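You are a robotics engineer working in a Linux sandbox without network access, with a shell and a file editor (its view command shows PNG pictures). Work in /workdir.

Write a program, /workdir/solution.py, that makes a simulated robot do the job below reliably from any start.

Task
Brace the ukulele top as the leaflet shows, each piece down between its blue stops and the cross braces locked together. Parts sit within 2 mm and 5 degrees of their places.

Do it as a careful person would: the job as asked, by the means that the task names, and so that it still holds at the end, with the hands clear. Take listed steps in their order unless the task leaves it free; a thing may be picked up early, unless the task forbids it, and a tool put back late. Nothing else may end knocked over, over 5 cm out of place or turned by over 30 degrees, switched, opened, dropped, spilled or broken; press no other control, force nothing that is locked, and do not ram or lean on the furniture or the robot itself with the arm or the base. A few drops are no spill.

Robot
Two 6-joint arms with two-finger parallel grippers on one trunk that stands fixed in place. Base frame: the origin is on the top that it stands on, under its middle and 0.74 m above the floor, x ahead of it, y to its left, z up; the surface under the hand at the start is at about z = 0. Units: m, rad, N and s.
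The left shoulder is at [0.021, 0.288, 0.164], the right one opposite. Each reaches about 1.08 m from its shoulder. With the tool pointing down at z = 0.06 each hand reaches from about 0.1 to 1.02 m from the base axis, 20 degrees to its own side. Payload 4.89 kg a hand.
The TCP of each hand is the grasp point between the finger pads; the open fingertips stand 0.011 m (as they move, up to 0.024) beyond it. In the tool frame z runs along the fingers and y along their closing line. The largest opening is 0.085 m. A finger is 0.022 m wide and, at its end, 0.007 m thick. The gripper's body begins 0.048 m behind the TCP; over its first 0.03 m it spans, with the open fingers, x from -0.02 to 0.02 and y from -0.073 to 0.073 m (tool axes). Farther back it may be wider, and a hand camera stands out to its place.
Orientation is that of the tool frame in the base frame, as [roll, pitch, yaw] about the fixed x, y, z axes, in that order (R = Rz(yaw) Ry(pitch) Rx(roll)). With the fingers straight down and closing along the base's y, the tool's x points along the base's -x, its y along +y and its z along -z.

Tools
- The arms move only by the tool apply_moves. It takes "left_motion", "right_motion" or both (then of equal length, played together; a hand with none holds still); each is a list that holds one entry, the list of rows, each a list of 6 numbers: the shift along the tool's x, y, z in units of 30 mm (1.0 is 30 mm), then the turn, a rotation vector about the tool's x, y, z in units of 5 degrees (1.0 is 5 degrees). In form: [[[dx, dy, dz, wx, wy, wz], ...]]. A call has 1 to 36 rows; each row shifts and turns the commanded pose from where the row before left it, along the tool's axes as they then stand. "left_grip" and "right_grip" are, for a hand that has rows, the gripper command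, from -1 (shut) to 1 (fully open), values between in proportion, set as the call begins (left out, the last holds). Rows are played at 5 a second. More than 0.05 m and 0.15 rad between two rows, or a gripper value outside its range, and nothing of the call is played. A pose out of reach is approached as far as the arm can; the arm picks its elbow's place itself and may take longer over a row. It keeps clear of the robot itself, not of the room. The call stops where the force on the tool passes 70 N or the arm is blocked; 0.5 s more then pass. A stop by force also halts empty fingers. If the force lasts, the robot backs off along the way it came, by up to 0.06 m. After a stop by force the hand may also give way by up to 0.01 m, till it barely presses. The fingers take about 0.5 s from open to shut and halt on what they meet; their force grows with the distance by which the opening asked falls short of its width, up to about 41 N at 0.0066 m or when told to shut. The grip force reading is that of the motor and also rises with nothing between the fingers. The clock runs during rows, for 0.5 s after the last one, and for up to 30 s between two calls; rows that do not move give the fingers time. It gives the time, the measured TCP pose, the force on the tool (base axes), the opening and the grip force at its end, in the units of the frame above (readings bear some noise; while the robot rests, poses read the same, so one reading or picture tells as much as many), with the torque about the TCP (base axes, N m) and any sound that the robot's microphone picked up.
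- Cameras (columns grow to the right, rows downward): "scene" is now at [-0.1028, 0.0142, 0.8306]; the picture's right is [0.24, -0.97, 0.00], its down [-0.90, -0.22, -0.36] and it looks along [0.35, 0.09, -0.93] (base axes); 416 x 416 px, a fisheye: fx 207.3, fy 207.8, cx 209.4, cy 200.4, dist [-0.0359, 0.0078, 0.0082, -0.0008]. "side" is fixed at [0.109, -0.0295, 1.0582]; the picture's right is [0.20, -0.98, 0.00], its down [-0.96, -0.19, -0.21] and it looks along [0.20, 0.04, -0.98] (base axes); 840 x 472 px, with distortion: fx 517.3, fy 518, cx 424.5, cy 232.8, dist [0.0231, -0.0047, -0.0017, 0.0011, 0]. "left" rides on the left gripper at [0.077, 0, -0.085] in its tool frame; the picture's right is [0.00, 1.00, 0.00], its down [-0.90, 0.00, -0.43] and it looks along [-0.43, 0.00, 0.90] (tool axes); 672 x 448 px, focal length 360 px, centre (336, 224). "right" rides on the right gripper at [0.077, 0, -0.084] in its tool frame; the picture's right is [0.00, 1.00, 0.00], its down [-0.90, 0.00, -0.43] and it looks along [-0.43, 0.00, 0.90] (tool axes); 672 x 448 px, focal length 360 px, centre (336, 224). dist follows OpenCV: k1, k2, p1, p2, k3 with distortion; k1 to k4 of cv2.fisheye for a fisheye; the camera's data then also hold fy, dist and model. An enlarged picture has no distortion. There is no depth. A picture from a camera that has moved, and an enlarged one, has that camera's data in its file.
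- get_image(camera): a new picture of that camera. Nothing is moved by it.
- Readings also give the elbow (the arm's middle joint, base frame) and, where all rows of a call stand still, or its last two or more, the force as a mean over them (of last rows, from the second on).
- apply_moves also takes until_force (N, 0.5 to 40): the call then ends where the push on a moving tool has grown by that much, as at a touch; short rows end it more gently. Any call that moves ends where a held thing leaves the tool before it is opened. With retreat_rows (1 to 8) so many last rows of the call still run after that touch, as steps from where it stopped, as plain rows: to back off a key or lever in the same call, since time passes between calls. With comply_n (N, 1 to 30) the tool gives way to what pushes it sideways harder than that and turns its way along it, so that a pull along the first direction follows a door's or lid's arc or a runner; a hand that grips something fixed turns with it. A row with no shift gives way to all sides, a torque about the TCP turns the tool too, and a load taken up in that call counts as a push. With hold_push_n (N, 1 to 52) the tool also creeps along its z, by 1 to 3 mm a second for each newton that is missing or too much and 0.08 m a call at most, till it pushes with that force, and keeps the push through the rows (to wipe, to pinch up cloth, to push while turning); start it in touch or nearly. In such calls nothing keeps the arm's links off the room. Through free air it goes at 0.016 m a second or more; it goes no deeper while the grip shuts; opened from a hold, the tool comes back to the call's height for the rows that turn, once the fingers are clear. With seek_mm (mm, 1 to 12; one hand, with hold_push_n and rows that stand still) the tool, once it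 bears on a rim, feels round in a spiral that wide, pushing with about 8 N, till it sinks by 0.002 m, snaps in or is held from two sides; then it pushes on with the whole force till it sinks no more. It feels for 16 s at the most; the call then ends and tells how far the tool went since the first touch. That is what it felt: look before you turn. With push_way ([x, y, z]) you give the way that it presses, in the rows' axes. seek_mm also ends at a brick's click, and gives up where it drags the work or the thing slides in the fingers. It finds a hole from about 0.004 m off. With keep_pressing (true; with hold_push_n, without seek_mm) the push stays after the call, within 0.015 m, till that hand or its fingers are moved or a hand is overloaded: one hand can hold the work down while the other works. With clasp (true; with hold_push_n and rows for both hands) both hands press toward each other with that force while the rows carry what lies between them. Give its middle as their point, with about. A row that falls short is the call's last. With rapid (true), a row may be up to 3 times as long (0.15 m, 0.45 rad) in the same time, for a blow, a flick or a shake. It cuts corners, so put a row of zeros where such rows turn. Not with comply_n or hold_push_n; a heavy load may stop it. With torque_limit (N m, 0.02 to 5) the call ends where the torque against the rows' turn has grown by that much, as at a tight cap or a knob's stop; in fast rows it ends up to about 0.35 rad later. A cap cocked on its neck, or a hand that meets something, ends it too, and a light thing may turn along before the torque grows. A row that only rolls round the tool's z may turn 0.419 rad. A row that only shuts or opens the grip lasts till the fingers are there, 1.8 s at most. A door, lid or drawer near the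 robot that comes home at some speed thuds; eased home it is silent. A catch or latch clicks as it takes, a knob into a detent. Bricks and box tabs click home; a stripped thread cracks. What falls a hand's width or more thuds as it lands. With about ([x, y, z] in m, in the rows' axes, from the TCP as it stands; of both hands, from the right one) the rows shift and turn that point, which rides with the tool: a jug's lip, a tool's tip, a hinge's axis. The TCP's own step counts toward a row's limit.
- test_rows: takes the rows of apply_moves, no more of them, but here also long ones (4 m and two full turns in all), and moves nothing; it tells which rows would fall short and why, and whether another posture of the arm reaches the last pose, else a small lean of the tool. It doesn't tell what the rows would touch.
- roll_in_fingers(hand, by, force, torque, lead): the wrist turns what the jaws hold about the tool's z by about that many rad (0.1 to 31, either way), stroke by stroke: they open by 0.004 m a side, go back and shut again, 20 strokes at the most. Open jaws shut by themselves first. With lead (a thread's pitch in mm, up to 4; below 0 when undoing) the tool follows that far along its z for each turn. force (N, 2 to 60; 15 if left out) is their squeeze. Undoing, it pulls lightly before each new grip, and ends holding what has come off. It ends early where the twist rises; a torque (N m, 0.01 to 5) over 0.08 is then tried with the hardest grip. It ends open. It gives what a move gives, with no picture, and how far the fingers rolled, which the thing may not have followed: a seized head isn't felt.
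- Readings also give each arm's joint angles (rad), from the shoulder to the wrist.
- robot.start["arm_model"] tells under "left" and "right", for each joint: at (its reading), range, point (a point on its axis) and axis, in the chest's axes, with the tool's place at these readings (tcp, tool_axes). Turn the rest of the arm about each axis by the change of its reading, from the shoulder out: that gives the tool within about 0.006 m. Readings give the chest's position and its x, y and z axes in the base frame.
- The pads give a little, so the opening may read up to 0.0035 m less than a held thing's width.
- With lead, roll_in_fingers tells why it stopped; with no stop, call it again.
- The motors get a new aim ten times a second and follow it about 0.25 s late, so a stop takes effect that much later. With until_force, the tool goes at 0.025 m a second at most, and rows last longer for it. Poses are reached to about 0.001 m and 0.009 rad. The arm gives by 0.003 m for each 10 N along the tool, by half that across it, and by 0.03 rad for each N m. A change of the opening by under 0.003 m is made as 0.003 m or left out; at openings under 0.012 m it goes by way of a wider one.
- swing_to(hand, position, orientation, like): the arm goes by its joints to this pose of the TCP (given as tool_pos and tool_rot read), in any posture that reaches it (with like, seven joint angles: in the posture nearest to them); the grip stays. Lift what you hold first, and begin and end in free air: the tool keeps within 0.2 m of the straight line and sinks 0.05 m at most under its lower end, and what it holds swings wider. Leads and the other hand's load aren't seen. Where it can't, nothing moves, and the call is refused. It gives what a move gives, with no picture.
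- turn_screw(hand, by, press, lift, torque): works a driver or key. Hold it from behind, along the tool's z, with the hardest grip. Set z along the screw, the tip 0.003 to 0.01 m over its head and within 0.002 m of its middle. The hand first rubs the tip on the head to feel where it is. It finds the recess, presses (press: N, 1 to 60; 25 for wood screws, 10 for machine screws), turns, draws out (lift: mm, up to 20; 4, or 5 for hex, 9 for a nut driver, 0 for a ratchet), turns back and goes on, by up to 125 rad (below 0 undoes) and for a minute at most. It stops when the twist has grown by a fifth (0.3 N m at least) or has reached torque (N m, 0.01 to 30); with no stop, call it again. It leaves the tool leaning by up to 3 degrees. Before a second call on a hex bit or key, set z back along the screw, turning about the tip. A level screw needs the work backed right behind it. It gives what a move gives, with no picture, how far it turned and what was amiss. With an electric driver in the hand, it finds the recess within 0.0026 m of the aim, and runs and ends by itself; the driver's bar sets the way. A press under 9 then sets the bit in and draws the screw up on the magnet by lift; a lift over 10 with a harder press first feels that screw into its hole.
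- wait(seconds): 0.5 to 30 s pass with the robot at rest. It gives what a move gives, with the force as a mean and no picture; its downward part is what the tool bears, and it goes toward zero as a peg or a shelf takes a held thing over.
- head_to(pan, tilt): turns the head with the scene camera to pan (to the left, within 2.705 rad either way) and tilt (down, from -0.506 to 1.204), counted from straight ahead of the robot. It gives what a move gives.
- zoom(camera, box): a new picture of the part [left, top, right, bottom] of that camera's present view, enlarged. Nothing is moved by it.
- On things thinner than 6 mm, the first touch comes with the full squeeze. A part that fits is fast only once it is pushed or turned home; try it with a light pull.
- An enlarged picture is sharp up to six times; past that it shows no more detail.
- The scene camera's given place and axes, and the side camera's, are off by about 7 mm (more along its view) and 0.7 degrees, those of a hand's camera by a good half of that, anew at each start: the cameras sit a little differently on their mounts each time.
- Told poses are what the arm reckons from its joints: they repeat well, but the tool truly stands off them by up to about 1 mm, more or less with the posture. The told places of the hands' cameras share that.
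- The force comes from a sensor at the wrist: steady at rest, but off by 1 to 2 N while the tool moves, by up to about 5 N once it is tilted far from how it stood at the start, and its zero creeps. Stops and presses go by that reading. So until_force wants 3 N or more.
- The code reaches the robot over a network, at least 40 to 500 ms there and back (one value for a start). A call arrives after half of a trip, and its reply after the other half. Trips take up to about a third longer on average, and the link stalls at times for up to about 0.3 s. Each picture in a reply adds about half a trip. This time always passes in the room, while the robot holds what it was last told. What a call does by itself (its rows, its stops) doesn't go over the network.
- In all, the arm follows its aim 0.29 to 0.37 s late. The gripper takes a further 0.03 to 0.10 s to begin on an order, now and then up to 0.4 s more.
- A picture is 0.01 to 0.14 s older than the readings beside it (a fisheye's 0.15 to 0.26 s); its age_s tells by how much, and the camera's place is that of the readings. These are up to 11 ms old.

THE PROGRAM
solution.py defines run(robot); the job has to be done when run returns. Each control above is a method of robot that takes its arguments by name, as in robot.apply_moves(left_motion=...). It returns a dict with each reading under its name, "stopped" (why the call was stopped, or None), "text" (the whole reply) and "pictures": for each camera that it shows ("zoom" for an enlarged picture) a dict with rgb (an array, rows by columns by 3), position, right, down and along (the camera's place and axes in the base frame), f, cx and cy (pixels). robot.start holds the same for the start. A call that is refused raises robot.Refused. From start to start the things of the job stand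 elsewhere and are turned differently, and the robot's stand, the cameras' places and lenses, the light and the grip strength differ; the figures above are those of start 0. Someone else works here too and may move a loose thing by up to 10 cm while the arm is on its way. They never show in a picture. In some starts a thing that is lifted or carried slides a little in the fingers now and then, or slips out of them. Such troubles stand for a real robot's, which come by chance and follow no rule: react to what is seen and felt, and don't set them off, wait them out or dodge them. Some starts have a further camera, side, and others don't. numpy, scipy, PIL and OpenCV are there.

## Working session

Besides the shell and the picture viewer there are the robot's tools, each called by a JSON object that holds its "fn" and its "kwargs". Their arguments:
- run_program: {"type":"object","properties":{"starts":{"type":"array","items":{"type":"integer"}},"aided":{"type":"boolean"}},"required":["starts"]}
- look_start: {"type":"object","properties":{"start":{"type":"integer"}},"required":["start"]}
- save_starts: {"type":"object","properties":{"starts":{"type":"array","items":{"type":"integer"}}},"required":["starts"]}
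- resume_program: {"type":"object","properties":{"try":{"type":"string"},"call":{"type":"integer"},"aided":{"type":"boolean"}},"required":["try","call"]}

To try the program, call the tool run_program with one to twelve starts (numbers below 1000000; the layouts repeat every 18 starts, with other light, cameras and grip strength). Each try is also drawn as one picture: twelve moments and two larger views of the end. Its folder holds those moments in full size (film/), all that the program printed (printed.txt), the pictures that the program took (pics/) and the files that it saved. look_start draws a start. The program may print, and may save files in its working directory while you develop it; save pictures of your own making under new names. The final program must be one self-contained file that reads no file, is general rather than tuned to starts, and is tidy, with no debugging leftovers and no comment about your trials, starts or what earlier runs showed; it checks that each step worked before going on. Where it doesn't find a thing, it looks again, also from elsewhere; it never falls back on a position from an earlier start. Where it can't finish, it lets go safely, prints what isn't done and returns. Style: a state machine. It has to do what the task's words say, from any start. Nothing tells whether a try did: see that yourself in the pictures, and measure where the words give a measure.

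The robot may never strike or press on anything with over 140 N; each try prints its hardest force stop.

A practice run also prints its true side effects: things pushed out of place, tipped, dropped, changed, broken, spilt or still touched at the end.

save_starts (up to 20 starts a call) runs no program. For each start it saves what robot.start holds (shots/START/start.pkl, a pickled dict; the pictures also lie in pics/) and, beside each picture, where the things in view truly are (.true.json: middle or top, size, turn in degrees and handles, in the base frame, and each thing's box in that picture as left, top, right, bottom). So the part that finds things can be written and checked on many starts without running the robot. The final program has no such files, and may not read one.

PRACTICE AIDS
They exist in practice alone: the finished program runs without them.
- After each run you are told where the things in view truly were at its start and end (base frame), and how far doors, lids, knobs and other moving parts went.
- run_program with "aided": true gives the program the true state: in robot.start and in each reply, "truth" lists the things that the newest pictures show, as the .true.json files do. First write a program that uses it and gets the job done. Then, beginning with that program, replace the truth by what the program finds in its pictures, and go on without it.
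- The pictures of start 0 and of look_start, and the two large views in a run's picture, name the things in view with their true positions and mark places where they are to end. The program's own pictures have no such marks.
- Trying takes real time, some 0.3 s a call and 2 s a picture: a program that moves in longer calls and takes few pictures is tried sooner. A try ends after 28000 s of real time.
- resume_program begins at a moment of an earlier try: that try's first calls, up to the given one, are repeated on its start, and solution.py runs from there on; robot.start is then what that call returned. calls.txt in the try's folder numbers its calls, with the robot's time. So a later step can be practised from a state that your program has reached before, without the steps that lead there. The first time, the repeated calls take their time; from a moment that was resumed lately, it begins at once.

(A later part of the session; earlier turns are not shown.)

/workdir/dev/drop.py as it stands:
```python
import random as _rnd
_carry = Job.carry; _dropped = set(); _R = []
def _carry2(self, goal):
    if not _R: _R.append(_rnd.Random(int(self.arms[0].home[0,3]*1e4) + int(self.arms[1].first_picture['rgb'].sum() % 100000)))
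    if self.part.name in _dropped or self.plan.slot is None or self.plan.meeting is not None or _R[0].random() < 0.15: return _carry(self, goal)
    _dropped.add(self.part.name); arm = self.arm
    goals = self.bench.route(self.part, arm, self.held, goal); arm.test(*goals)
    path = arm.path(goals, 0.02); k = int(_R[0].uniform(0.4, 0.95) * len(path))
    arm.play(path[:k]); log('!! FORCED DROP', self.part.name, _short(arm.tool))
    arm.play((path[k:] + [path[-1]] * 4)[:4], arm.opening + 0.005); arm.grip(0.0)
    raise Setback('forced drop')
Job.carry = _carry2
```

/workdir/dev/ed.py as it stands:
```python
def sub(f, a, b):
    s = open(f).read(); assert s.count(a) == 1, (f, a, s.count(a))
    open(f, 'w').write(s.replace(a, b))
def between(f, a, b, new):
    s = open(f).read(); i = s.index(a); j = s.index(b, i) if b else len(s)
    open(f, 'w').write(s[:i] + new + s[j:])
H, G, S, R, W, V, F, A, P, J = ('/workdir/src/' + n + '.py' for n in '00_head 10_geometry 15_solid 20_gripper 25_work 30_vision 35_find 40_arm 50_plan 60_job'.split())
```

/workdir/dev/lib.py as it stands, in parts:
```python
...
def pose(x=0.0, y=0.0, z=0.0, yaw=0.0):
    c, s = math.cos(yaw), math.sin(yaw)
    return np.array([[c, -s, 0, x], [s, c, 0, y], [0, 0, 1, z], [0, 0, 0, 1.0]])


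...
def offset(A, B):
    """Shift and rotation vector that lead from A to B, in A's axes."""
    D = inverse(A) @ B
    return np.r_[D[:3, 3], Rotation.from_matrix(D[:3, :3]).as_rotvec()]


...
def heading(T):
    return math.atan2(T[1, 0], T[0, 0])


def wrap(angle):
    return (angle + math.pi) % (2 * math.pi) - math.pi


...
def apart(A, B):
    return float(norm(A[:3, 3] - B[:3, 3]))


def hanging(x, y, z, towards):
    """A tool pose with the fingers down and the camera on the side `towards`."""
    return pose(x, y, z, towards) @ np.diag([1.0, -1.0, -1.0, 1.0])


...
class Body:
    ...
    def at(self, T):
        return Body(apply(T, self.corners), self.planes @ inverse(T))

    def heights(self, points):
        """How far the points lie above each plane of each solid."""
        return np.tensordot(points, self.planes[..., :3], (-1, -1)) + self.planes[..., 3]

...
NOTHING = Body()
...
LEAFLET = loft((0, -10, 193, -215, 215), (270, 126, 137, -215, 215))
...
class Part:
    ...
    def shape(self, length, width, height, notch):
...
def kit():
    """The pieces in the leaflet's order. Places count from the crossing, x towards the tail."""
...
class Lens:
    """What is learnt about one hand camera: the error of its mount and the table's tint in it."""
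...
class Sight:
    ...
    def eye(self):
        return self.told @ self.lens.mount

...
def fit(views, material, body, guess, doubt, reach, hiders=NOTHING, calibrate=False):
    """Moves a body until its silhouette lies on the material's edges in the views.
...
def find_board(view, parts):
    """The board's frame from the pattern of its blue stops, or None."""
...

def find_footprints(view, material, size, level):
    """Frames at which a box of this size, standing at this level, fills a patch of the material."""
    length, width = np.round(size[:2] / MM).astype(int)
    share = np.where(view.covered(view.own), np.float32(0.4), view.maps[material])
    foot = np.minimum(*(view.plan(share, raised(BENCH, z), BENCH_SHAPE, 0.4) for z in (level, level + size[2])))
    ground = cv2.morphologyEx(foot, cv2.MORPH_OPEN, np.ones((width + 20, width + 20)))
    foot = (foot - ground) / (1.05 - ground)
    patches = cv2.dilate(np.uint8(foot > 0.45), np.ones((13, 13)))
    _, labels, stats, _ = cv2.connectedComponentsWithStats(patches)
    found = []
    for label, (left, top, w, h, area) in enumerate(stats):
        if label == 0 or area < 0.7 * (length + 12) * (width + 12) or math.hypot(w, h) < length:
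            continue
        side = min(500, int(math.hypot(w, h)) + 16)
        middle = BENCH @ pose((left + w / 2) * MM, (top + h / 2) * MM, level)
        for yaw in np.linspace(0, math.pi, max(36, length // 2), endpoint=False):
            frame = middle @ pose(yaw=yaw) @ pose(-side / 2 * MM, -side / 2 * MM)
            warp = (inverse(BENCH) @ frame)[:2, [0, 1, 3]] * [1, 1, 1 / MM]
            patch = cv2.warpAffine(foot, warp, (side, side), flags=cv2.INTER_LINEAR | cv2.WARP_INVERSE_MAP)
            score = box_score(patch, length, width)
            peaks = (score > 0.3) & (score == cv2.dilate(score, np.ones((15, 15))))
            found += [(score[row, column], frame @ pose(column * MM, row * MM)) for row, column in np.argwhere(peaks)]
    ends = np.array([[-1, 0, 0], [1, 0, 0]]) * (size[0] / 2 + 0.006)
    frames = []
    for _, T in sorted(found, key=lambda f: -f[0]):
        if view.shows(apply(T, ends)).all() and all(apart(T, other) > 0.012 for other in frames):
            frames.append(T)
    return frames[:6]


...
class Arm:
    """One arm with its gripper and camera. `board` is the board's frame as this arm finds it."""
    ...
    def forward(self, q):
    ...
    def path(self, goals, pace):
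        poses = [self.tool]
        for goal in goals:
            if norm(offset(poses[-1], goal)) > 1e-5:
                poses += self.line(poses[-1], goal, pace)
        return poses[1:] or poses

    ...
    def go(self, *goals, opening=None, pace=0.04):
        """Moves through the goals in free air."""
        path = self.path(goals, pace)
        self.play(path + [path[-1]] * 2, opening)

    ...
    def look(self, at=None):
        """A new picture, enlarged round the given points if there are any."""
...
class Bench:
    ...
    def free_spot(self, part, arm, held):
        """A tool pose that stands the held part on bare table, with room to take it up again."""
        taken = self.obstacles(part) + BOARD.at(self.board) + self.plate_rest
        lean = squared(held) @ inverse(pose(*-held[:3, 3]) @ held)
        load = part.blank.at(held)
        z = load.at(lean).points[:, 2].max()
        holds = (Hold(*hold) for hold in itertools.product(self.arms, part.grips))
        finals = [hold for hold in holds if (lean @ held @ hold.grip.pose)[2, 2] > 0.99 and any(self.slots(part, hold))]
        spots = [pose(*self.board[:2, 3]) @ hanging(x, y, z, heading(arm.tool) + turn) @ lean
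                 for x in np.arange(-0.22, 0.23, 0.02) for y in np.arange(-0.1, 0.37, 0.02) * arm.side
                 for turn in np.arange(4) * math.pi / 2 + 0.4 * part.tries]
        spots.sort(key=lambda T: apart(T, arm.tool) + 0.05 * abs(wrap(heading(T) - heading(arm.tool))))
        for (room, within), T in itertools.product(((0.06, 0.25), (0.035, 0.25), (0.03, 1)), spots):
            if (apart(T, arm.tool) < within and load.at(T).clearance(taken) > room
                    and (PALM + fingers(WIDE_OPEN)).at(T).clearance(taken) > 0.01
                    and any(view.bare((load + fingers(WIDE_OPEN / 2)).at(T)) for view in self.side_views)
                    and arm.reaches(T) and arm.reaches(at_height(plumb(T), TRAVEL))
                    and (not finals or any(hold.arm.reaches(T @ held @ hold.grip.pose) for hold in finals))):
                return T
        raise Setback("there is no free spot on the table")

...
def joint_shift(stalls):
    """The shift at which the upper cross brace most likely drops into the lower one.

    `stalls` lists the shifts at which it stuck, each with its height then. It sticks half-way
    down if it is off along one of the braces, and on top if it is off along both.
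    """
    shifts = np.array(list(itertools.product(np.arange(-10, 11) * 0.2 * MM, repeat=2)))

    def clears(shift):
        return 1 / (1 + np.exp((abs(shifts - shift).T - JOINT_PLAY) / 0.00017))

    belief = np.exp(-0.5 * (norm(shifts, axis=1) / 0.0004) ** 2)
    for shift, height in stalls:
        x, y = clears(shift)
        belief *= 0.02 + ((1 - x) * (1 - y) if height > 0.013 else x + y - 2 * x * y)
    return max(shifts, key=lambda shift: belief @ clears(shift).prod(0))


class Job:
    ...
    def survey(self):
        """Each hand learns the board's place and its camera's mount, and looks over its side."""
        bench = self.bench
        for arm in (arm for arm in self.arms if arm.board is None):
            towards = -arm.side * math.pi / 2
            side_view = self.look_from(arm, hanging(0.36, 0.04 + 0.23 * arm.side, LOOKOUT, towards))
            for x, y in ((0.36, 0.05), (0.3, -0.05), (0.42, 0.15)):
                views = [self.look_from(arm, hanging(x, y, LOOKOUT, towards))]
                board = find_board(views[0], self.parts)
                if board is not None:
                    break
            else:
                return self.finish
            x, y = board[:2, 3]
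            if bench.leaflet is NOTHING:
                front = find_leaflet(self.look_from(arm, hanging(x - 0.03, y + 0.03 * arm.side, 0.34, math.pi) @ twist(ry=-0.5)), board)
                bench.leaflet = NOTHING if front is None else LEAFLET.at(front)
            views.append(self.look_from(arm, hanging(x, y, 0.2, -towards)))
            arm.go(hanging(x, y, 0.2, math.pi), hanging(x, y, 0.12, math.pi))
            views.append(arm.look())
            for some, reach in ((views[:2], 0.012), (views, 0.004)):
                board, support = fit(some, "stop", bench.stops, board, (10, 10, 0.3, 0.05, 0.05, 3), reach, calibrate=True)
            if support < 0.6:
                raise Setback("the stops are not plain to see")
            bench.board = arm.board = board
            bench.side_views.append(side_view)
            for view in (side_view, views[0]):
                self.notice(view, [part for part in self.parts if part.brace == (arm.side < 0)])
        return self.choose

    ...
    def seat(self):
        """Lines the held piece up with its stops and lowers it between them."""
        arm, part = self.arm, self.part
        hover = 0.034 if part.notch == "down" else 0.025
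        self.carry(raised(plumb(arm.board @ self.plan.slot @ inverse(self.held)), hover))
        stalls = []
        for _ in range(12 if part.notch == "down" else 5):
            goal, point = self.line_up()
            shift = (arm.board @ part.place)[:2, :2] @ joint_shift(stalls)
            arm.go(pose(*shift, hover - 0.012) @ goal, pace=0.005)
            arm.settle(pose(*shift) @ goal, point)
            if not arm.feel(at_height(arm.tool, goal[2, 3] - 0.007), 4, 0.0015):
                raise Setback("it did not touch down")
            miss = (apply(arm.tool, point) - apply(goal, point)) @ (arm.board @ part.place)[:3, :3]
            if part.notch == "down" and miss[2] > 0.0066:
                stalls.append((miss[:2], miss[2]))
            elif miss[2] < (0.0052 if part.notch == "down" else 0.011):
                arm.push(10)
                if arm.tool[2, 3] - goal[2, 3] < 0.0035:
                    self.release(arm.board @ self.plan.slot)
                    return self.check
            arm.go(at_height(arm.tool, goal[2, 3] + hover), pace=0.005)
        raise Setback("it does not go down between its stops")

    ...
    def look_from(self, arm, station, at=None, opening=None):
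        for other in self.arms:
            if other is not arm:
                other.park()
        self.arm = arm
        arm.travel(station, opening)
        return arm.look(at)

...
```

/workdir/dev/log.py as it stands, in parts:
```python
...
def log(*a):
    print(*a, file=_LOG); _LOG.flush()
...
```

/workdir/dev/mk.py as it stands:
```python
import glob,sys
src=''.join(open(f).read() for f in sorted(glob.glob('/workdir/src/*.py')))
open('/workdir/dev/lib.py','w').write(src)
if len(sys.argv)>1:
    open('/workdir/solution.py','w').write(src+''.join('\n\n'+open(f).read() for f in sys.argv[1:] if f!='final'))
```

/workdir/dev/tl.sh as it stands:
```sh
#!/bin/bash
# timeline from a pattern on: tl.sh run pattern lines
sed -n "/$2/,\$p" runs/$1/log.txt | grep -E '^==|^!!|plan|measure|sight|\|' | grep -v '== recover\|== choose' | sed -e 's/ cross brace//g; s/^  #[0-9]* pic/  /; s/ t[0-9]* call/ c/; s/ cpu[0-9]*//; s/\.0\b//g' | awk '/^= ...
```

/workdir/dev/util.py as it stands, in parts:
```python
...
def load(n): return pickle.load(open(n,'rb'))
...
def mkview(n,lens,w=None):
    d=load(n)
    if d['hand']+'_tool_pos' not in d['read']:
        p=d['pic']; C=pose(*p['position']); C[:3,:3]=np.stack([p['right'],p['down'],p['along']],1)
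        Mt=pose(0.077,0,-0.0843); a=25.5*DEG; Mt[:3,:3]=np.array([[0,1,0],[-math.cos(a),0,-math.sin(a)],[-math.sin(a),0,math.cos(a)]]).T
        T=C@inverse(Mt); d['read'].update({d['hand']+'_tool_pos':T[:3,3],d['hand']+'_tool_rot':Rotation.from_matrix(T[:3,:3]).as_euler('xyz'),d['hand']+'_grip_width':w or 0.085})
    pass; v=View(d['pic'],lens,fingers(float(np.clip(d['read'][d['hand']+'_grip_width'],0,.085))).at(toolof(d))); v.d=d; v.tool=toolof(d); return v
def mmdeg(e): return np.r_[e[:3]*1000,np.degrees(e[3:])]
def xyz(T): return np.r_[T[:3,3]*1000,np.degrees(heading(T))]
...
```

```bash
cd /workdir && python3 - <<'E'
import sys; sys.path.insert(0,'dev')
from ed import *
sub(J,'''            views.append(self.look_from(arm, hanging(x, y, 0.2, -towards)))
            arm.go(hanging(x, y, 0.2, math.pi), hanging(x, y, 0.12, math.pi))
            views.append(arm.look())
            for some, reach in ((views[:2], 0.012), (views, 0.004)):
                board, support = fit(some, "stop", bench.stops, board, (10, 10, 0.3, 0.05, 0.05, 3), reach, calibrate=True)
            if support < 0.6:
''','''            views.append(self.look_from(arm, hanging(x, y, 0.2, -towards)))
            arm.go(hanging(x, y, 0.2, math.pi), hanging(x, y, 0.12, math.pi))
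            board, support = measure_board(views + [arm.look()], self.parts, bench.stops, board)
            if support < 0.6:
''')
sub(F,'''def find_footprints(''','''def measure_board(views, parts, stops, board):
    """The board's frame and the support for it, with the camera's mount fitted along the way.

    The board was found in the first view. The second is from the opposite side, where the
    mount's error shifts it the other way, and the third is from close by.
    """
    lens, opposite = views[0].lens, find_board(views[1], parts)
    if opposite is not None:
        error = (board - opposite)[:3, 3] / 2
        board, lens.mount = pose(*-error) @ board, lens.mount @ pose(*error @ views[1].eye[:3, :3])
    for some, reach in ((views[:2], 0.008), (views, 0.004)):
        board, support = fit(some, "stop", stops, board, (10, 10, 0.3, 0.05, 0.05, 3), reach, calibrate=True)
    return board, support


def find_footprints(''')
sub(J,'''    belief = np.exp(-0.5 * (norm(shifts, axis=1) / 0.0004) ** 2)''','''    belief = (1 + (norm(shifts, axis=1) / 0.0009) ** 2) ** -3''')
sub(J,'range(12 if part.notch == "down" else 5)','range(8 if part.notch == "down" else 5)')
E
python3 dev/mk.py; cat > dev/t11.py <<'E'
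from util import *
import glob
parts=kit(); stops=sum((p.stops for p in parts),NOTHING)
for run in sys.argv[1:]:
    L=[l for l in open(f'runs/{run}/log.txt')]
    pics=[]; sets=[]
    for l in L:
        if ' pic v' in l: pics.append(int(l.split('pic v')[1][:3]))
        if 'fit stop' in l and pics: sets.append(pics); pics=[]
        if '== study' in l: break
    for s in sets:
        idx=[s[1],s[-2],s[-1]]
        fin=V(run,idx[0]); lens=Lens(); lens.tint=fin.lens.tint
        vs=[mkview(f'runs/{run}/v{n:03d}.pkl',lens) for n in idx]
        B,sup=measure_board(vs,parts,stops,find_board(vs[0],parts))
        print(run,'dm',abs(mmdeg(offset(lens.mount,fin.lens.mount))).max().round(2),'dB',abs(mmdeg(offset(fin.board,B))).max().round(2),round(sup,2),end=' | ')
E
python3 dev/t11.py $(cd runs; ls -d 026* 020*) | sed 's/0[0-9][0-9]_start//g'
```

```text
10 dm 0.0 dB 0.0 1.0 | 10 dm 0.0 dB 0.0 1.0 | 11 dm 0.0 dB 0.0 0.99 | 11 dm 0.0 dB 0.0 1.0 | 12 dm 0.0 dB 0.0 1.0 | 12 dm 0.0 dB 0.0 1.0 | 13 dm 0.22 dB 0.18 1.0 | 13 dm 0.0 dB 0.0 1.0 | 13 dm 0.0 dB 0.0 1.0 | 14 dm 0.0 dB 0.0 1.0 | 14 dm 0.0 dB 0.0 1.0 | 15 dm 0.01 dB 0.0 1.0 | 15 dm 0.0 dB 0.0 1.0 | 16 dm 0.0 dB 0.0 1.0 | 16 dm 0.0 dB 0.0 1.0 | 17 dm 0.0 dB 0.0 1.0 | 17 dm 0.0 dB 0.0 1.0 | 8 dm 0.0 dB 0.0 1.0 | 8 dm 0.0 dB 0.0 1.0 | 9 dm 0.0 dB 0.0 1.0 | 9 dm 0.0 dB 0.0 1.0 | 108 dm 0.0 dB 0.0 1.0 | 108 dm 0.0 dB 0.0 1.0 | 109 dm 0.0 dB 0.0 1.0 | 109 dm 0.0 dB 0.0 1.0 | 110 dm 0.01 dB 0.0 1.0 | 110 dm 0.0 dB 0.0 1.0 | 111 dm 0.0 dB 0.0 1.0 | 111 dm 0.0 dB 0.0 1.0 | 112 dm 0.0 dB 0.0 1.0 | 112 dm 0.0 dB 0.0 1.0 | 113 dm 0.0 dB 0.0 1.0 | 113 dm 0.67 dB 0.23 1.0 | 113 dm 0.0 dB 0.0 1.0 | 114 dm 0.0 dB 0.0 1.0 | 114 dm 0.0 dB 0.0 1.0 | 115 dm 0.0 dB 0.0 1.0 | 115 dm 0.01 dB 0.0 1.0 | 116 dm 0.0 dB 0.0 1.0 | 116 dm 0.01 dB 0.0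 1.0 | 
```

```bash
cd /workdir && python3 - <<'E'
import sys; sys.path.insert(0,'dev')
from ed import *
sub(P,'''        spots.sort(key=lambda T: apart(T, arm.tool) + 0.05 * abs(wrap(heading(T) - heading(arm.tool))))
''','''        spots.sort(key=lambda T: apart(T, arm.tool) + 0.05 * abs(wrap(heading(T) - heading(arm.tool)))
                   + 2 * max(0, 0.24 - T[0, 3], abs(T[1, 3]) - 0.4))
''')
E
python3 dev/mk.py dev/log.py dev/trace.py dev/drop.py
```

```text
(no output)
```

{"fn": "run_program", "kwargs": {"starts": [0,2,4,5,6,7]}}

```text
start 0: the program ran to its end; ended at 1721 s after 891 calls; force stops 0; side effects: none; picture: runs/027_start0/film.png
truly, at the start (base frame, m): lower cross brace middle [0.279, -0.179, 0.008], turned -3.0 degrees; upper cross brace middle [0.25, -0.283, 0.008], turned -17.0 degrees; straight brace middle [0.514, -0.248, 0.008], turned -68.0 degrees; bridge plate middle [0.327, 0.303, 0.012], turned -84.0 degrees; ukulele neck block middle [0.226, 0.274, 0.026], turned 115.0 degrees; ukulele end block middle [0.417, 0.282, 0.029], turned -70.0 degrees; leaflet middle [0.582, 0.081, 0.133], turned -88.0 degrees; bridge plate rest middle [0.327, 0.303, 0.005], turned -84.0 degrees; wing nut middle [0.368, -0.39, 0.009], turned -54.0 degrees; wing nut middle [0.318, -0.39, 0.009], turned -66.0 degrees
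truly, at the end (base frame, m): lower cross brace middle [0.334, 0.0, 0.029], turned -45.0 degrees; upper cross brace middle [0.301, 0.0, 0.029], turned -135.0 degrees; straight brace middle [0.318, 0.118, 0.028], turned 0.0 degrees; bridge plate middle [0.318, -0.058, 0.023], turned 0.0 degrees; ukulele neck block middle [0.226, 0.274, 0.026], turned 115.0 degrees; ukulele end block middle [0.538, 0.377, 0.029], turned -124.0 degrees; drilled fretboard middle [0.478, -0.62, 0.015], turned -90.0 degrees; truss rod middle [0.415, -0.62, 0.017], turned -90.0 degrees; leaflet middle [0.404, 0.728, 0.133], turned -89.0 degrees; fretboard rest middle [0.453, -0.62, 0.006], turned -90.0 degrees; wing nut middle [0.368, -0.39, 0.009], turned -54.0 degrees; wing nut middle [0.318, -0.39, 0.009], turned -66.0 degrees; wing nut middle [0.268, -0.39, 0.009], turned -78.0 degrees; bridge plate rest middle [0.327, 0.303, 0.005], turned -84.0 degrees; scrap tray middle [0.203, 0.47, 0.015], turned -90.0 degrees; leaflet middle [0.642, -0.78, 0.133], turned -90.0 degrees
bridge plate, seat: forced drop
lower cross brace, seat: forced drop
upper cross brace, seat: forced drop
straight brace, seat: forced drop
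end block, set_aside: there is no free spot on the table
end block, set_aside: there is no free spot on the table
end block, set_aside: there is no free spot on the table
end block, set_aside: there is no free spot on the table
end block, set_aside: there is no free spot on the table
end block, set_aside: there is no free spot on the table
end block, set_aside: there is no free spot on the table
end block, set_aside: there is no free spot on the table
end block, set_aside: there is no free spot on the table
end block, set_aside: there is no free spot on the table
end block, set_aside: there is no free spot on the table
end block, set_aside: there is no free spot on the table
end block, set_aside: there is no free spot on the table
end block, set_aside: there is no free spot on the table
end block, set_aside: there is no free spot on the table
end block, set_aside: there is no free spot on the table
end block, set_aside: there is no free spot on the table
end block, set_aside: there is no free spot on the table
end block, set_aside: there is no free spot on the table
end block, set_aside: there is no free spot on the table
end block, set_aside: there is no free spot on the table
end block, set_aside: there is no free spot on the table
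straight brace, pick: the fingers did not shut on it
Not in place: end block, neck block

start 2: the program ran to its end; ended at 751 s after 302 calls; force stops 0; side effects: none; picture: runs/027_start2/film.png
truly, at the start (base frame, m): lower cross brace middle [0.202, -0.083, 0.008], turned -17.0 degrees; upper cross brace middle [0.256, -0.165, 0.008], turned -17.0 degrees; straight brace middle [0.383, -0.142, 0.008], turned -81.0 degrees; bridge plate middle [0.38, 0.383, 0.012], turned -108.0 degrees; ukulele neck block middle [0.262, 0.446, 0.026], turned 69.0 degrees; ukulele end block middle [0.499, 0.358, 0.029], turned -129.0 degrees; bridge plate rest middle [0.38, 0.383, 0.005], turned -108.0 degrees; leaflet middle [0.601, 0.089, 0.133], turned -93.0 degrees; wing nut middle [0.368, -0.29, 0.009], turned -54.0 degrees; wing nut middle [0.318, -0.29, 0.009], turned -66.0 degrees; leaflet middle [0.397, 0.82, 0.133], turned -90.0 degrees; scrap tray middle [0.203, 0.57, 0.015], turned -90.0 degrees; wing nut middle [0.268, -0.29, 0.009], turned -78.0 degrees
truly, at the end (base frame, m): lower cross brace middle [0.442, -0.267, 0.008], turned -102.0 degrees; upper cross brace middle [0.256, -0.165, 0.008], turned -17.0 degrees; straight brace middle [0.383, -0.142, 0.008], turned -81.0 degrees; bridge plate middle [0.318, 0.042, 0.023], turned 180.0 degrees; ukulele neck block middle [0.262, 0.446, 0.026], turned 69.0 degrees; ukulele end block middle [0.499, 0.358, 0.029], turned -129.0 degrees; truss rod middle [0.415, -0.52, 0.017], turned -90.0 degrees; drilled fretboard middle [0.476, -0.52, 0.015], turned -91.0 degrees; fretboard rest middle [0.453, -0.52, 0.006], turned -90.0 degrees; leaflet middle [0.642, -0.68, 0.133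], turned -90.0 degrees; bridge plate rest middle [0.38, 0.383, 0.005], turned -108.0 degrees; wing nut middle [0.368, -0.29, 0.009], turned -54.0 degrees; leaflet middle [0.397, 0.82, 0.133], turned -90.0 degrees; wing nut middle [0.318, -0.29, 0.009], turned -66.0 degrees; scrap tray middle [0.203, 0.57, 0.015], turned -90.0 degrees
bridge plate, seat: forced drop
bridge plate, pick: the fingers did not shut on it
lower cross brace, seat: forced drop
lower cross brace, set_aside: stopped in row 15 (right hand): the held thing left the tool; the commanded pose is now the measured one
lower cross brace, study: its notch is not plain to see
lower cross brace, study: it is not where it was seen
lower cross brace, study: it is not where it was seen
lower cross brace, study: it is not where it was seen
lower cross brace, study: it is not where it was seen
lower cross brace, study: it is not where it was seen
Not in place: lower cross brace, upper cross brace, straight brace, end block, neck block

start 4: the program ran to its end; ended at 1128 s after 516 calls; force stops 0; side effects: none; picture: runs/027_start4/film.png
truly, at the start (base frame, m): lower cross brace middle [0.396, -0.147, 0.008], turned 10.0 degrees; upper cross brace middle [0.287, -0.204, 0.008], turned 1.0 degrees; straight brace middle [0.607, -0.201, 0.008], turned -16.0 degrees; bridge plate middle [0.314, 0.307, 0.012], turned -103.0 degrees; ukulele neck block middle [0.226, 0.319, 0.026], turned 18.0 degrees; ukulele end block middle [0.51, 0.319, 0.029], turned -105.0 degrees; leaflet middle [0.672, 0.169, 0.133], turned -96.0 degrees; wing nut middle [0.418, -0.34, 0.009], turned -54.0 degrees; wing nut middle [0.368, -0.34, 0.009], turned -66.0 degrees; wing nut middle [0.318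, -0.34, 0.009], turned -78.0 degrees
truly, at the end (base frame, m): lower cross brace middle [0.384, 0.049, 0.029], turned -45.0 degrees; upper cross brace middle [0.352, 0.05, 0.029], turned -135.0 degrees; straight brace middle [0.368, 0.168, 0.028], turned 0.0 degrees; bridge plate middle [0.368, -0.008, 0.023], turned -180.0 degrees; ukulele neck block middle [0.368, 0.21, 0.047], turned 0.0 degrees; ukulele end block middle [0.368, -0.076, 0.05], turned 0.0 degrees; truss rod middle [0.465, -0.57, 0.017], turned -90.0 degrees; drilled fretboard middle [0.528, -0.57, 0.015], turned -90.0 degrees; fretboard rest middle [0.503, -0.57, 0.006], turned -90.0 degrees; leaflet middle [0.447, 0.77, 0.133], turned -90.0 degrees; wing nut middle [0.418, -0.34, 0.009], turned -54.0 degrees; wing nut middle [0.368, -0.34, 0.009], turned -66.0 degrees; wing nut middle [0.318, -0.34, 0.009], turned -78.0 degrees; bridge plate rest middle [0.314, 0.307, 0.005], turned -103.0 degrees; wing nut middle [0.268, -0.34, 0.009], turned -90.0 degrees; leaflet middle [0.692, -0.73, 0.133], turned -90.0 degrees
bridge plate, seat: forced drop
bridge plate, pick: the fingers did not shut on it
lower cross brace, seat: forced drop
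straight brace, seat: stopped in row 18 (right hand): the held thing left the tool; the commanded pose is now the measured one
end block, seat: forced drop
end block, study: it is not where it was seen
neck block, seat: forced drop
The top is braced.

start 5: the program ran to its end; ended at 1308 s after 538 calls; force stops 0; side effects: none; picture: runs/027_start5/film.png
truly, at the start (base frame, m): lower cross brace middle [0.315, -0.138, 0.008], turned 3.0 degrees; upper cross brace middle [0.377, -0.242, 0.008], turned -25.0 degrees; straight brace middle [0.538, -0.175, 0.008], turned 57.0 degrees; bridge plate middle [0.39, 0.313, 0.012], turned -74.0 degrees; ukulele neck block middle [0.116, 0.153, 0.026], turned 120.0 degrees; ukulele end block middle [0.442, 0.333, 0.029], turned -87.0 degrees; leaflet middle [0.667, 0.125, 0.133], turned -95.0 degrees; wing nut middle [0.418, -0.34, 0.009], turned -54.0 degrees; bridge plate rest middle [0.39, 0.313, 0.005], turned -74.0 degrees; wing nut middle [0.368, -0.34, 0.009], turned -66.0 degrees; drilled fretboard middle [0.528, -0.57, 0.015], turned -90.0 degrees; wing nut middle [0.318, -0.34, 0.009], turned -78.0 degrees; fretboard rest middle [0.503, -0.57, 0.006], turned -90.0 degrees; truss rod middle [0.465, -0.57, 0.017], turned -90.0 degrees
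truly, at the end (base frame, m): lower cross brace middle [0.384, 0.05, 0.029], turned -45.0 degrees; upper cross brace middle [0.352, 0.05, 0.029], turned -135.0 degrees; straight brace middle [0.393, 0.071, 0.041], turned 23.0 degrees; bridge plate middle [0.368, -0.008, 0.023], turned 0.0 degrees; ukulele neck block middle [0.116, 0.153, 0.026], turned 120.0 degrees; ukulele end block middle [0.487, 0.366, 0.029], turned -154.0 degrees; truss rod middle [0.465, -0.57, 0.017], turned -90.0 degrees; drilled fretboard middle [0.528, -0.57, 0.015], turned -90.0 degrees; fretboard rest middle [0.503, -0.57, 0.006], turned -90.0 degrees; wing nut middle [0.418, -0.34, 0.009], turned -54.0 degrees; leaflet middle [0.447, 0.77, 0.133], turned -90.0 degrees; wing nut middle [0.368, -0.34, 0.009], turned -66.0 degrees; scrap tray middle [0.253, 0.52, 0.015], turned -90.0 degrees; bridge plate rest middle [0.39, 0.315, 0.005], turned -76.0 degrees; wing nut middle [0.318, -0.34, 0.009], turned -78.0 degrees; wing nut middle [0.268, -0.34, 0.009], turned -90.0 degrees
bridge plate, seat: forced drop
bridge plate, study: it is not where it was seen
lower cross brace, seat: forced drop
lower cross brace, study: its notch is not plain to see
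lower cross brace, pick: it is not where it was seen
upper cross brace, seat: forced drop
straight brace, pick: the fingers did not shut on it
straight brace, seat: forced drop
straight brace, study: it is not where it was seen
straight brace, study: it is not where it was seen
straight brace, study: it is not where it was seen
straight brace, study: it is not where it was seen
straight brace, study: it is not where it was seen
straight brace, study: it is not where it was seen
straight brace, study: it is not where it was seen
straight brace, study: it is not where it was seen
straight brace, study: it is not where it was seen
straight brace, study: it is not where it was seen
Not in place: straight brace, end block, neck block

start 6: the program ran to its end; ended at 592 s after 271 calls; force stops 0; side effects: none; picture: runs/027_start6/film.png
truly, at the start (base frame, m): lower cross brace middle [0.306, -0.157, 0.008], turned -6.0 degrees; upper cross brace middle [0.395, -0.22, 0.008], turned -16.0 degrees; straight brace middle [0.534, -0.115, 0.008], turned -91.0 degrees; bridge plate middle [0.366, 0.324, 0.012], turned -96.0 degrees; ukulele neck block middle [0.502, 0.29, 0.026], turned 167.0 degrees; ukulele end block middle [0.419, 0.328, 0.029], turned -83.0 degrees; leaflet middle [0.686, 0.084, 0.133], turned -91.0 degrees; bridge plate rest middle [0.366, 0.324, 0.005], turned -96.0 degrees; wing nut middle [0.418, -0.34, 0.009], turned -54.0 degrees; wing nut middle [0.368, -0.34, 0.009], turned -66.0 degrees; wing nut middle [0.318, -0.34, 0.009], turned -78.0 degrees
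truly, at the end (base frame, m): lower cross brace middle [0.306, -0.157, 0.008], turned -6.0 degrees; upper cross brace middle [0.395, -0.22, 0.008], turned -16.0 degrees; straight brace middle [0.534, -0.115, 0.008], turned -91.0 degrees; bridge plate middle [0.31, 0.412, 0.012], turned -54.0 degrees; ukulele neck block middle [0.502, 0.29, 0.026], turned 167.0 degrees; ukulele end block middle [0.548, 0.385, 0.029], turned -60.0 degrees; truss rod middle [0.465, -0.57, 0.017], turned -90.0 degrees; drilled fretboard middle [0.528, -0.57, 0.015], turned -90.0 degrees; fretboard rest middle [0.503, -0.57, 0.006], turned -90.0 degrees; leaflet middle [0.447, 0.77, 0.133], turned -90.0 degrees; wing nut middle [0.418, -0.34, 0.009], turned -54.0 degrees; wing nut middle [0.368, -0.34, 0.009], turned -66.0 degrees; scrap tray middle [0.253, 0.52, 0.015], turned -90.0 degrees; bridge plate rest middle [0.366, 0.324, 0.005], turned -96.0 degrees; wing nut middle [0.318, -0.34, 0.009], turned -78.0 degrees; wing nut middle [0.268, -0.34, 0.009], turned -90.0 degrees
bridge plate, seat: forced drop
bridge plate, study: it is not where it was seen
bridge plate, study: there is no clear view of it
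bridge plate, study: it is not where it was seen
bridge plate, study: there is no clear view of it
bridge plate, study: there is no clear view of it
bridge plate, study: there is no clear view of it
bridge plate, study: there is no clear view of it
bridge plate, study: it is not where it was seen
bridge plate, study: it is not where it was seen
bridge plate, study: it is not where it was seen
bridge plate, study: it is not where it was seen
bridge plate, study: it is not where it was seen
bridge plate, study: it is not where it was seen
bridge plate, study: there is no clear view of it
bridge plate, study: there is no clear view of it
bridge plate, study: there is no clear view of it
bridge plate, study: there is no clear view of it
bridge plate, study: it is not where it was seen
Not in place: bridge plate, lower cross brace, upper cross brace, straight brace, end block, neck block

start 7: the program ran to its end; ended at 1061 s after 468 calls; force stops 0; side effects: none; picture: runs/027_start7/film.png
truly, at the start (base frame, m): lower cross brace middle [0.357, -0.187, 0.008], turned -7.0 degrees; upper cross brace middle [0.348, -0.252, 0.008], turned -2.0 degrees; straight brace middle [0.6, -0.268, 0.008], turned 120.0 degrees; bridge plate middle [0.313, 0.297, 0.012], turned -68.0 degrees; ukulele neck block middle [0.247, 0.249, 0.026], turned -58.0 degrees; ukulele end block middle [0.424, 0.253, 0.029], turned -97.0 degrees; leaflet middle [0.66, 0.028, 0.133], turned -96.0 degrees; wing nut middle [0.418, -0.39, 0.009], turned -54.0 degrees; wing nut middle [0.368, -0.39, 0.009], turned -66.0 degrees; bridge plate rest middle [0.313, 0.297, 0.005], turned -68.0 degrees; wing nut middle [0.318, -0.39, 0.009], turned -78.0 degrees; wing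 nut middle [0.268, -0.39, 0.009], turned -90.0 degrees; drilled fretboard middle [0.528, -0.62, 0.015], turned -90.0 degrees
truly, at the end (base frame, m): lower cross brace middle [0.384, 0.0, 0.029], turned -45.0 degrees; upper cross brace middle [0.351, 0.0, 0.029], turned -135.0 degrees; straight brace middle [0.426, 0.001, 0.036], turned 162.0 degrees; bridge plate middle [0.368, -0.058, 0.023], turned 0.0 degrees; ukulele neck block middle [0.247, 0.249, 0.026], turned -58.0 degrees; ukulele end block middle [0.424, 0.253, 0.029], turned -97.0 degrees; leaflet middle [0.447, 0.72, 0.133], turned -90.0 degrees; truss rod middle [0.465, -0.62, 0.017], turned -90.0 degrees; wing nut middle [0.418, -0.39, 0.009], turned -54.0 degrees; drilled fretboard middle [0.528, -0.62, 0.015], turned -90.0 degrees; fretboard rest middle [0.503, -0.62, 0.006], turned -90.0 degrees; wing nut middle [0.368, -0.39, 0.009], turned -66.0 degrees; wing nut middle [0.318, -0.39, 0.009], turned -78.0 degrees; scrap tray middle [0.253, 0.47, 0.015], turned -90.0 degrees; wing nut middle [0.268, -0.39, 0.009], turned -90.0 degrees; bridge plate rest middle [0.313, 0.297, 0.005], turned -68.0 degrees
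bridge plate, seat: forced drop
upper cross brace, seat: forced drop
straight brace, seat: forced drop
straight brace, study: it is not where it was seen
straight brace, study: it is not where it was seen
straight brace, study: it is not where it was seen
straight brace, study: it is not where it was seen
straight brace, study: it is not where it was seen
straight brace, study: it is not where it was seen
straight brace, study: it is not where it was seen
straight brace, study: it is not where it was seen
straight brace, study: it is not where it was seen
Not in place: straight brace, end block, neck block
```

```bash
cd /workdir && grep -H 'FORCE ' runs/027_*/log.txt; bash dev/tl.sh 027_start0 'FORCED DROP straight' 24 260; sed -n '/FORCED DROP straight/,$p' runs/027_start0/log.txt | grep -A7 -m1 '== set_aside end' | cut -c1-200
```

```text
 ; FORCED DROP straight brace [320.2 111.5 82 -0.9]^180 ; SETBACK straight brace seat forced drop
search straight c228 ; sight straight brace [324.5 110.2 24.8 169.7]^90
study straight c233 ; measure straight brace ([322.9 110.8 24.9 169.6]^90 1.00)
decide straight c239 ; plan (0.15 left [0 -21.5 7.5 0]^90 15.00 left [0 -21.5 7.5 0]^90 None None)
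pick straight c239
set_aside straight c246
study straight c251 ; measure straight brace ([403.2 382.5 3.9 148.4]^90 1.00)
decide straight c257
study end c257 ; measure end block ([417.7 282.1 -0.3 109.3]^0 1.00)
decide end c263 ; plan (0.14 left [0 0 59.9 0]^180 14.00 left [0 0 59.9 0]^180 None None)
pick end c263
set_aside end c270 ; SETBACK end block set_aside there is no free spot on the table
search straight c273 ; sight end block [418.2 282 -0 109.6]^0
study straight c276 ; measure straight brace ([403 382.4 3.9 148.4]^90 1.00)
decide straight c282
study end c282 ; measure end block ([418 281 -0.2 109.5]^0 0.99)
decide end c288 ; plan (0.14 left [0 0 59.9 0]^180 14.00 left [0 0 59.9 0]^180 None None)
pick end c288
set_aside end c295 ; SETBACK end block set_aside there is no free spot on the table
search straight c298 ; sight end block [419.1 282.2 -0 109.4]^0
study straight c301 ; measure straight brace ([403 382.5 3.9 148.4]^90 1.00)
decide straight c307
study end c307 ; measure end block ([419.6 281 -0.3 108]^0 0.98)
decide end c313 ; plan (0.14 left [0 0 59.9 0]^180 14.00 left [0 0 59.9 0]^180 None None)
== set_aside end block t560 call270 cpu58
!! SETBACK end block set_aside there is no free spot on the table
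== recover end block t560 call270 cpu60
  #271 t563 l [417.8 281.6 59.8 109.7] e[-0.0 0.1 -59.8 0.0 -0.0 -0.0] F[-0.2 -0.3 1.1] M[0.1 -0.3 0.3] w14.0 g41 row 3 (left hand): the force on the tool changed 
  #272 t565 l [417.8 281.6 59.8 109.7] e[0.0 0.0 0.0 -0.0 -0.1 0.0] F[-0.2 0.0 0.2] M[-0.3 -0.1 0.3] w22.8 g0 
  #273 t567 l [417.6 281.7 129.9 109.7] e[0.0 -0.2 -0.1 0.0 0.0 0.0] F[0.0 -0.2 -0.3] M[0.2 0.3 0.0] w22.8 g0 
== search straight brace t567 call273 cpu60
  #275 t573 l [376.8 281.0 359.3 -179.9] e[0.8 -0.7 0.7 -0.4 -0.3 -0.1] F[0.5 -0.1 -0.3] M[0.0 1.0 0.3] w22.8 g0 
```

```bash
cd /workdir && bash dev/tl.sh 027_start0 'FORCED DROP straight' 400 230 | tail -32; awk '/^  #[0-9]* t[0-9]* l /{gsub(/\[/,"[ "); if ($6>400 && $7<300) print}' runs/027_start0/log.txt | cut -c1-150 | tail -22
```

```text
search straight c748 ; sight end block [424.8 283.7 -0 104.7]^0
study straight c751 ; measure straight brace ([402.8 382.5 3.9 148.4]^90 1.00)
decide straight c757
study end c757 ; measure end block ([425.5 282.3 -0.3 103.6]^0 0.98)
decide end c763 ; plan (0.14 left [0 0 59.9 0]^180 14.00 left [0 0 59.9 0]^180 None None)
pick end c763
set_aside end c770 ; SETBACK end block set_aside there is no free spot on the table
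search straight c773 ; sight end block [425.1 283.6 -0 104.6]^0
study straight c776 ; measure straight brace ([403.1 382.5 3.9 148.4]^90 1.00)
decide straight c782
study end c782 ; measure end block ([424.6 283.6 -0.3 104.5]^0 1.00)
decide end c788 ; plan (0.14 left [0 0 59.9 0]^180 14.00 left [0 0 59.9 0]^180 None None)
pick end c788
set_aside end c795 ; SETBACK end block set_aside there is no free spot on the table
search straight c798 ; sight end block [424.8 283.6 -0 104.4]^0
study straight c801 ; measure straight brace ([403.1 382.5 3.9 148.4]^90 1.00)
decide straight c807
study end c807 ; measure end block ([424.8 282.8 -0.2 104.5]^0 0.99)
decide end c813 ; plan (0.14 left [0 0 59.9 0]^180 14.00 left [0 0 59.9 0]^180 None None)
pick end c813
set_aside end c820
study straight c825 ; measure straight brace ([403 382.4 3.9 148.4]^90 1.00)
decide straight c831 ; plan (4.97 left [-13.9 -23.5 7.5 -14.3]^90 15.00 right [30 0 27 0]^180 [330 205.3 104.7 -169.8]^45 [-102 0 0 -90]^0)
pick straight c831 ; SETBACK straight brace pick the fingers did not shut on it
search straight c838 ; sight straight brace [345.1 429.4 4 148.3]^90
study straight c841 ; measure straight brace ([343.8 429.6 3.9 148.6]^90 1.00)
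decide straight c847 ; plan (2.38 left [-18 -21.5 7.5 180]^90 15.00 right [30 0 27 0]^180 [330 205.3 104.7 180]^45 [-102 0 0 -90]^0)
pick straight c847
hand_over straight c854
seat straight c868
check straight c880
finish end c888
  #849 t1636 l [ 354.3 413.8 116.0 -31.3] e[ -0.8 0.6 -0.6 0.1 -0.2 -0.1] F[ 0.0 -0.7 0.4] M[ 0.8 -0.1 0.1] w26.9 g0 
  #851 t1638 l [ 354.7 413.3 61.7 -31.3] e[ 0.3 -0.1 0.1 0.1 -0.2 -0.1] F[ 0.1 -0.8 0.2] M[ 0.9 0.2 0.1] w26.9 g0 
  #852 t1640 l [ 354.8 413.3 25.9 -31.3] e[ 0.4 -0.1 -0.5 -0.3 0.2 -0.1] F[ 0.1 -0.6 0.2] M[ 0.6 0.1 0.2] w26.9 g0 
  #853 t1642 l [ 354.8 413.3 25.9 -31.8] e[ 0.0 0.0 0.0 -0.0 -0.0 0.5] F[ -0.1 -0.7 0.1] M[ 0.8 0.0 0.0] w15.2 g41 
```

```bash
cd /workdir && ls runs/027_start0/film; python3 - <<'E'
import cv2,glob,numpy as np
fs=sorted(glob.glob('runs/027_start0/film/*.png'))
ims=[cv2.imread(f) for f in fs]; print(ims[0].shape)
h,w=ims[0].shape[:2]
t=[cv2.resize(i[int(.0*h):int(.75*h),0:int(.45*w)],None,fx=400/(.45*w),fy=400/(.45*w),interpolation=cv2.INTER_CUBIC) for i in (ims[0],ims[-3],ims[-2],ims[-1])]
cv2.imwrite('view/pl.png',np.hstack(t))
E
```

```text
00_0s.png
01_63s.png
02_107s.png
03_184s.png
04_270s.png
05_425s.png
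06_593s.png
07_866s.png
08_1014s.png
09_1257s.png
10_1469s.png
11_1721s.png
(400, 640, 3)
```

View /workdir/view/pl.png

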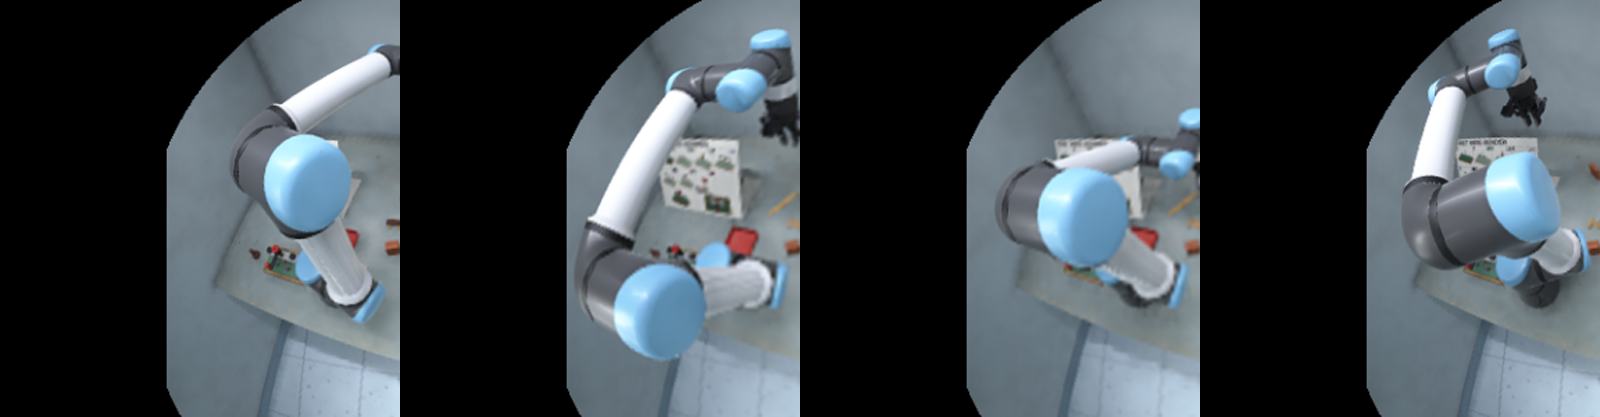

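```bash
cd /workdir && cat dev/scene.py; python3 - <<'E'
import sys; sys.path.insert(0,'dev')
from util import *
import glob
st=load('shots/0/start.pkl')
class R: start=st
a=Arm(R,'left',1)
print(a.pivots*1000, a.axes, a.home[:3,3], a.real)
L=LEAFLET.at(pose(0.397-0.067,0.72))
best=[]
for f in sorted(glob.glob('runs/027_start0/v*.pkl')):
    d=load(f); q=d['read'].get('left_joint angles')
    if q is None: continue
    T,p,ax=a.forward(np.array(q)[a.real])
    pts=np.vstack([np.linspace(u,v,8) for u,v in zip(p[2:],np.vstack([p[3:],T[:3,3]]))])
    dist=L.heights(pts).max(-1).min(-1); i=dist.argmin()
    best.append((round(dist[i]*1000),f[-8:-4],i//8+2,(pts[i]*1000).round(),xyz(T).round(),T[:3,2].round(2)))
for b in sorted(best,key=lambda b:b[0])[:7]: print(*b)
E
```

```text
# offline scenes
from lay import *
class Fake: pass
def scene(s):
    Fake.start=load(f'shots/{s}/start.pkl') if os.path.exists(f'shots/{s}/start.pkl') else load(f'shots/{s+18}/start.pkl')
    job=Job(Fake); b=job.bench; th=things(s); tr={t['name'].replace('ukulele ',''):t for t in th}
    leaf=min([t for t in th if t['name']=='leaflet'],key=lambda t:abs(t['centre'][1]))
    F=pose(*leaf['centre'][:2],0,(leaf['yaw']+90+90)%180*DEG-90*DEG)@pose(-0.0965+0.007)
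    b.leaflet=LEAFLET.at(F)
    X={0:(318,16),}
    import glob
    fs=sorted(glob.glob(f'runs/0[12]*_start{s}/v0*.pkl')); 
    for f in fs[::-1]:
        B=load(f).get('lens',{}).get('left',[None]*3)[2]
        if B is not None: break
    b.board=pose(round((B[0,3]-.018)/.05)*.05+.018,round((B[1,3]-.016)/.05)*.05+.016,TOP_HEIGHT,-90*DEG)
    for a in job.arms: a.board=b.board
    for p in job.parts: t=tr[p.name]; p.at=pose(*t['centre'][:2],p.foot,t['yaw']*DEG)
    b.plate_rest=PLATE_REST.at(job.parts[0].at)
    return job
def put(a,T,w):
    a.readings=dict(a.readings); a.readings[a.name+'_tool_pos']=T[:3,3]; a.readings[a.name+'_tool_rot']=Rotation.from_matrix(T[:3,:3]).as_euler('xyz'); a.readings[a.name+'_grip_width']=w
[[ 60.1 420.  164. ]
 [ 21.5 287.5 164. ]
 [108.9 398.5 585.7]
 [483.1 289.3 544.4]
 [447.6 167.4 544.4]
 [543.6 139.4 444.4]] [[ 0.    0.   -1.  ]
 [ 0.28  0.96  0.  ]
 [ 0.28  0.96  0.  ]
 [-0.28 -0.96  0.  ]
 [ 0.96 -0.28  0.  ]
 [-0.    0.    1.  ]] [0.54 0.14 0.3 ] [0, 1, 3, 4, 5, 6]
57 v174 5 [477. 574. 327.] [477. 574. 327. 148.] [-0. -0. -1.]
58 v139 5 [477. 574. 328.] [477. 574. 328. 148.] [-0.   -0.01 -1.  ]
58 v160 5 [475. 576. 328.] [475. 576. 328. 148.] [-0.   -0.01 -1.  ]
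58 v216 5 [476. 575. 328.] [476. 575. 328. 148.] [ 0. -0. -1.]
59 v083 5 [475. 577. 329.] [475. 577. 329. 148.] [-0.01 -0.   -1.  ]
59 v097 5 [476. 574. 329.] [476. 574. 329. 148.] [-0. -0. -1.]
59 v118 5 [476. 576. 329.] [476. 576. 329. 149.] [-0.01 -0.   -1.  ]
```

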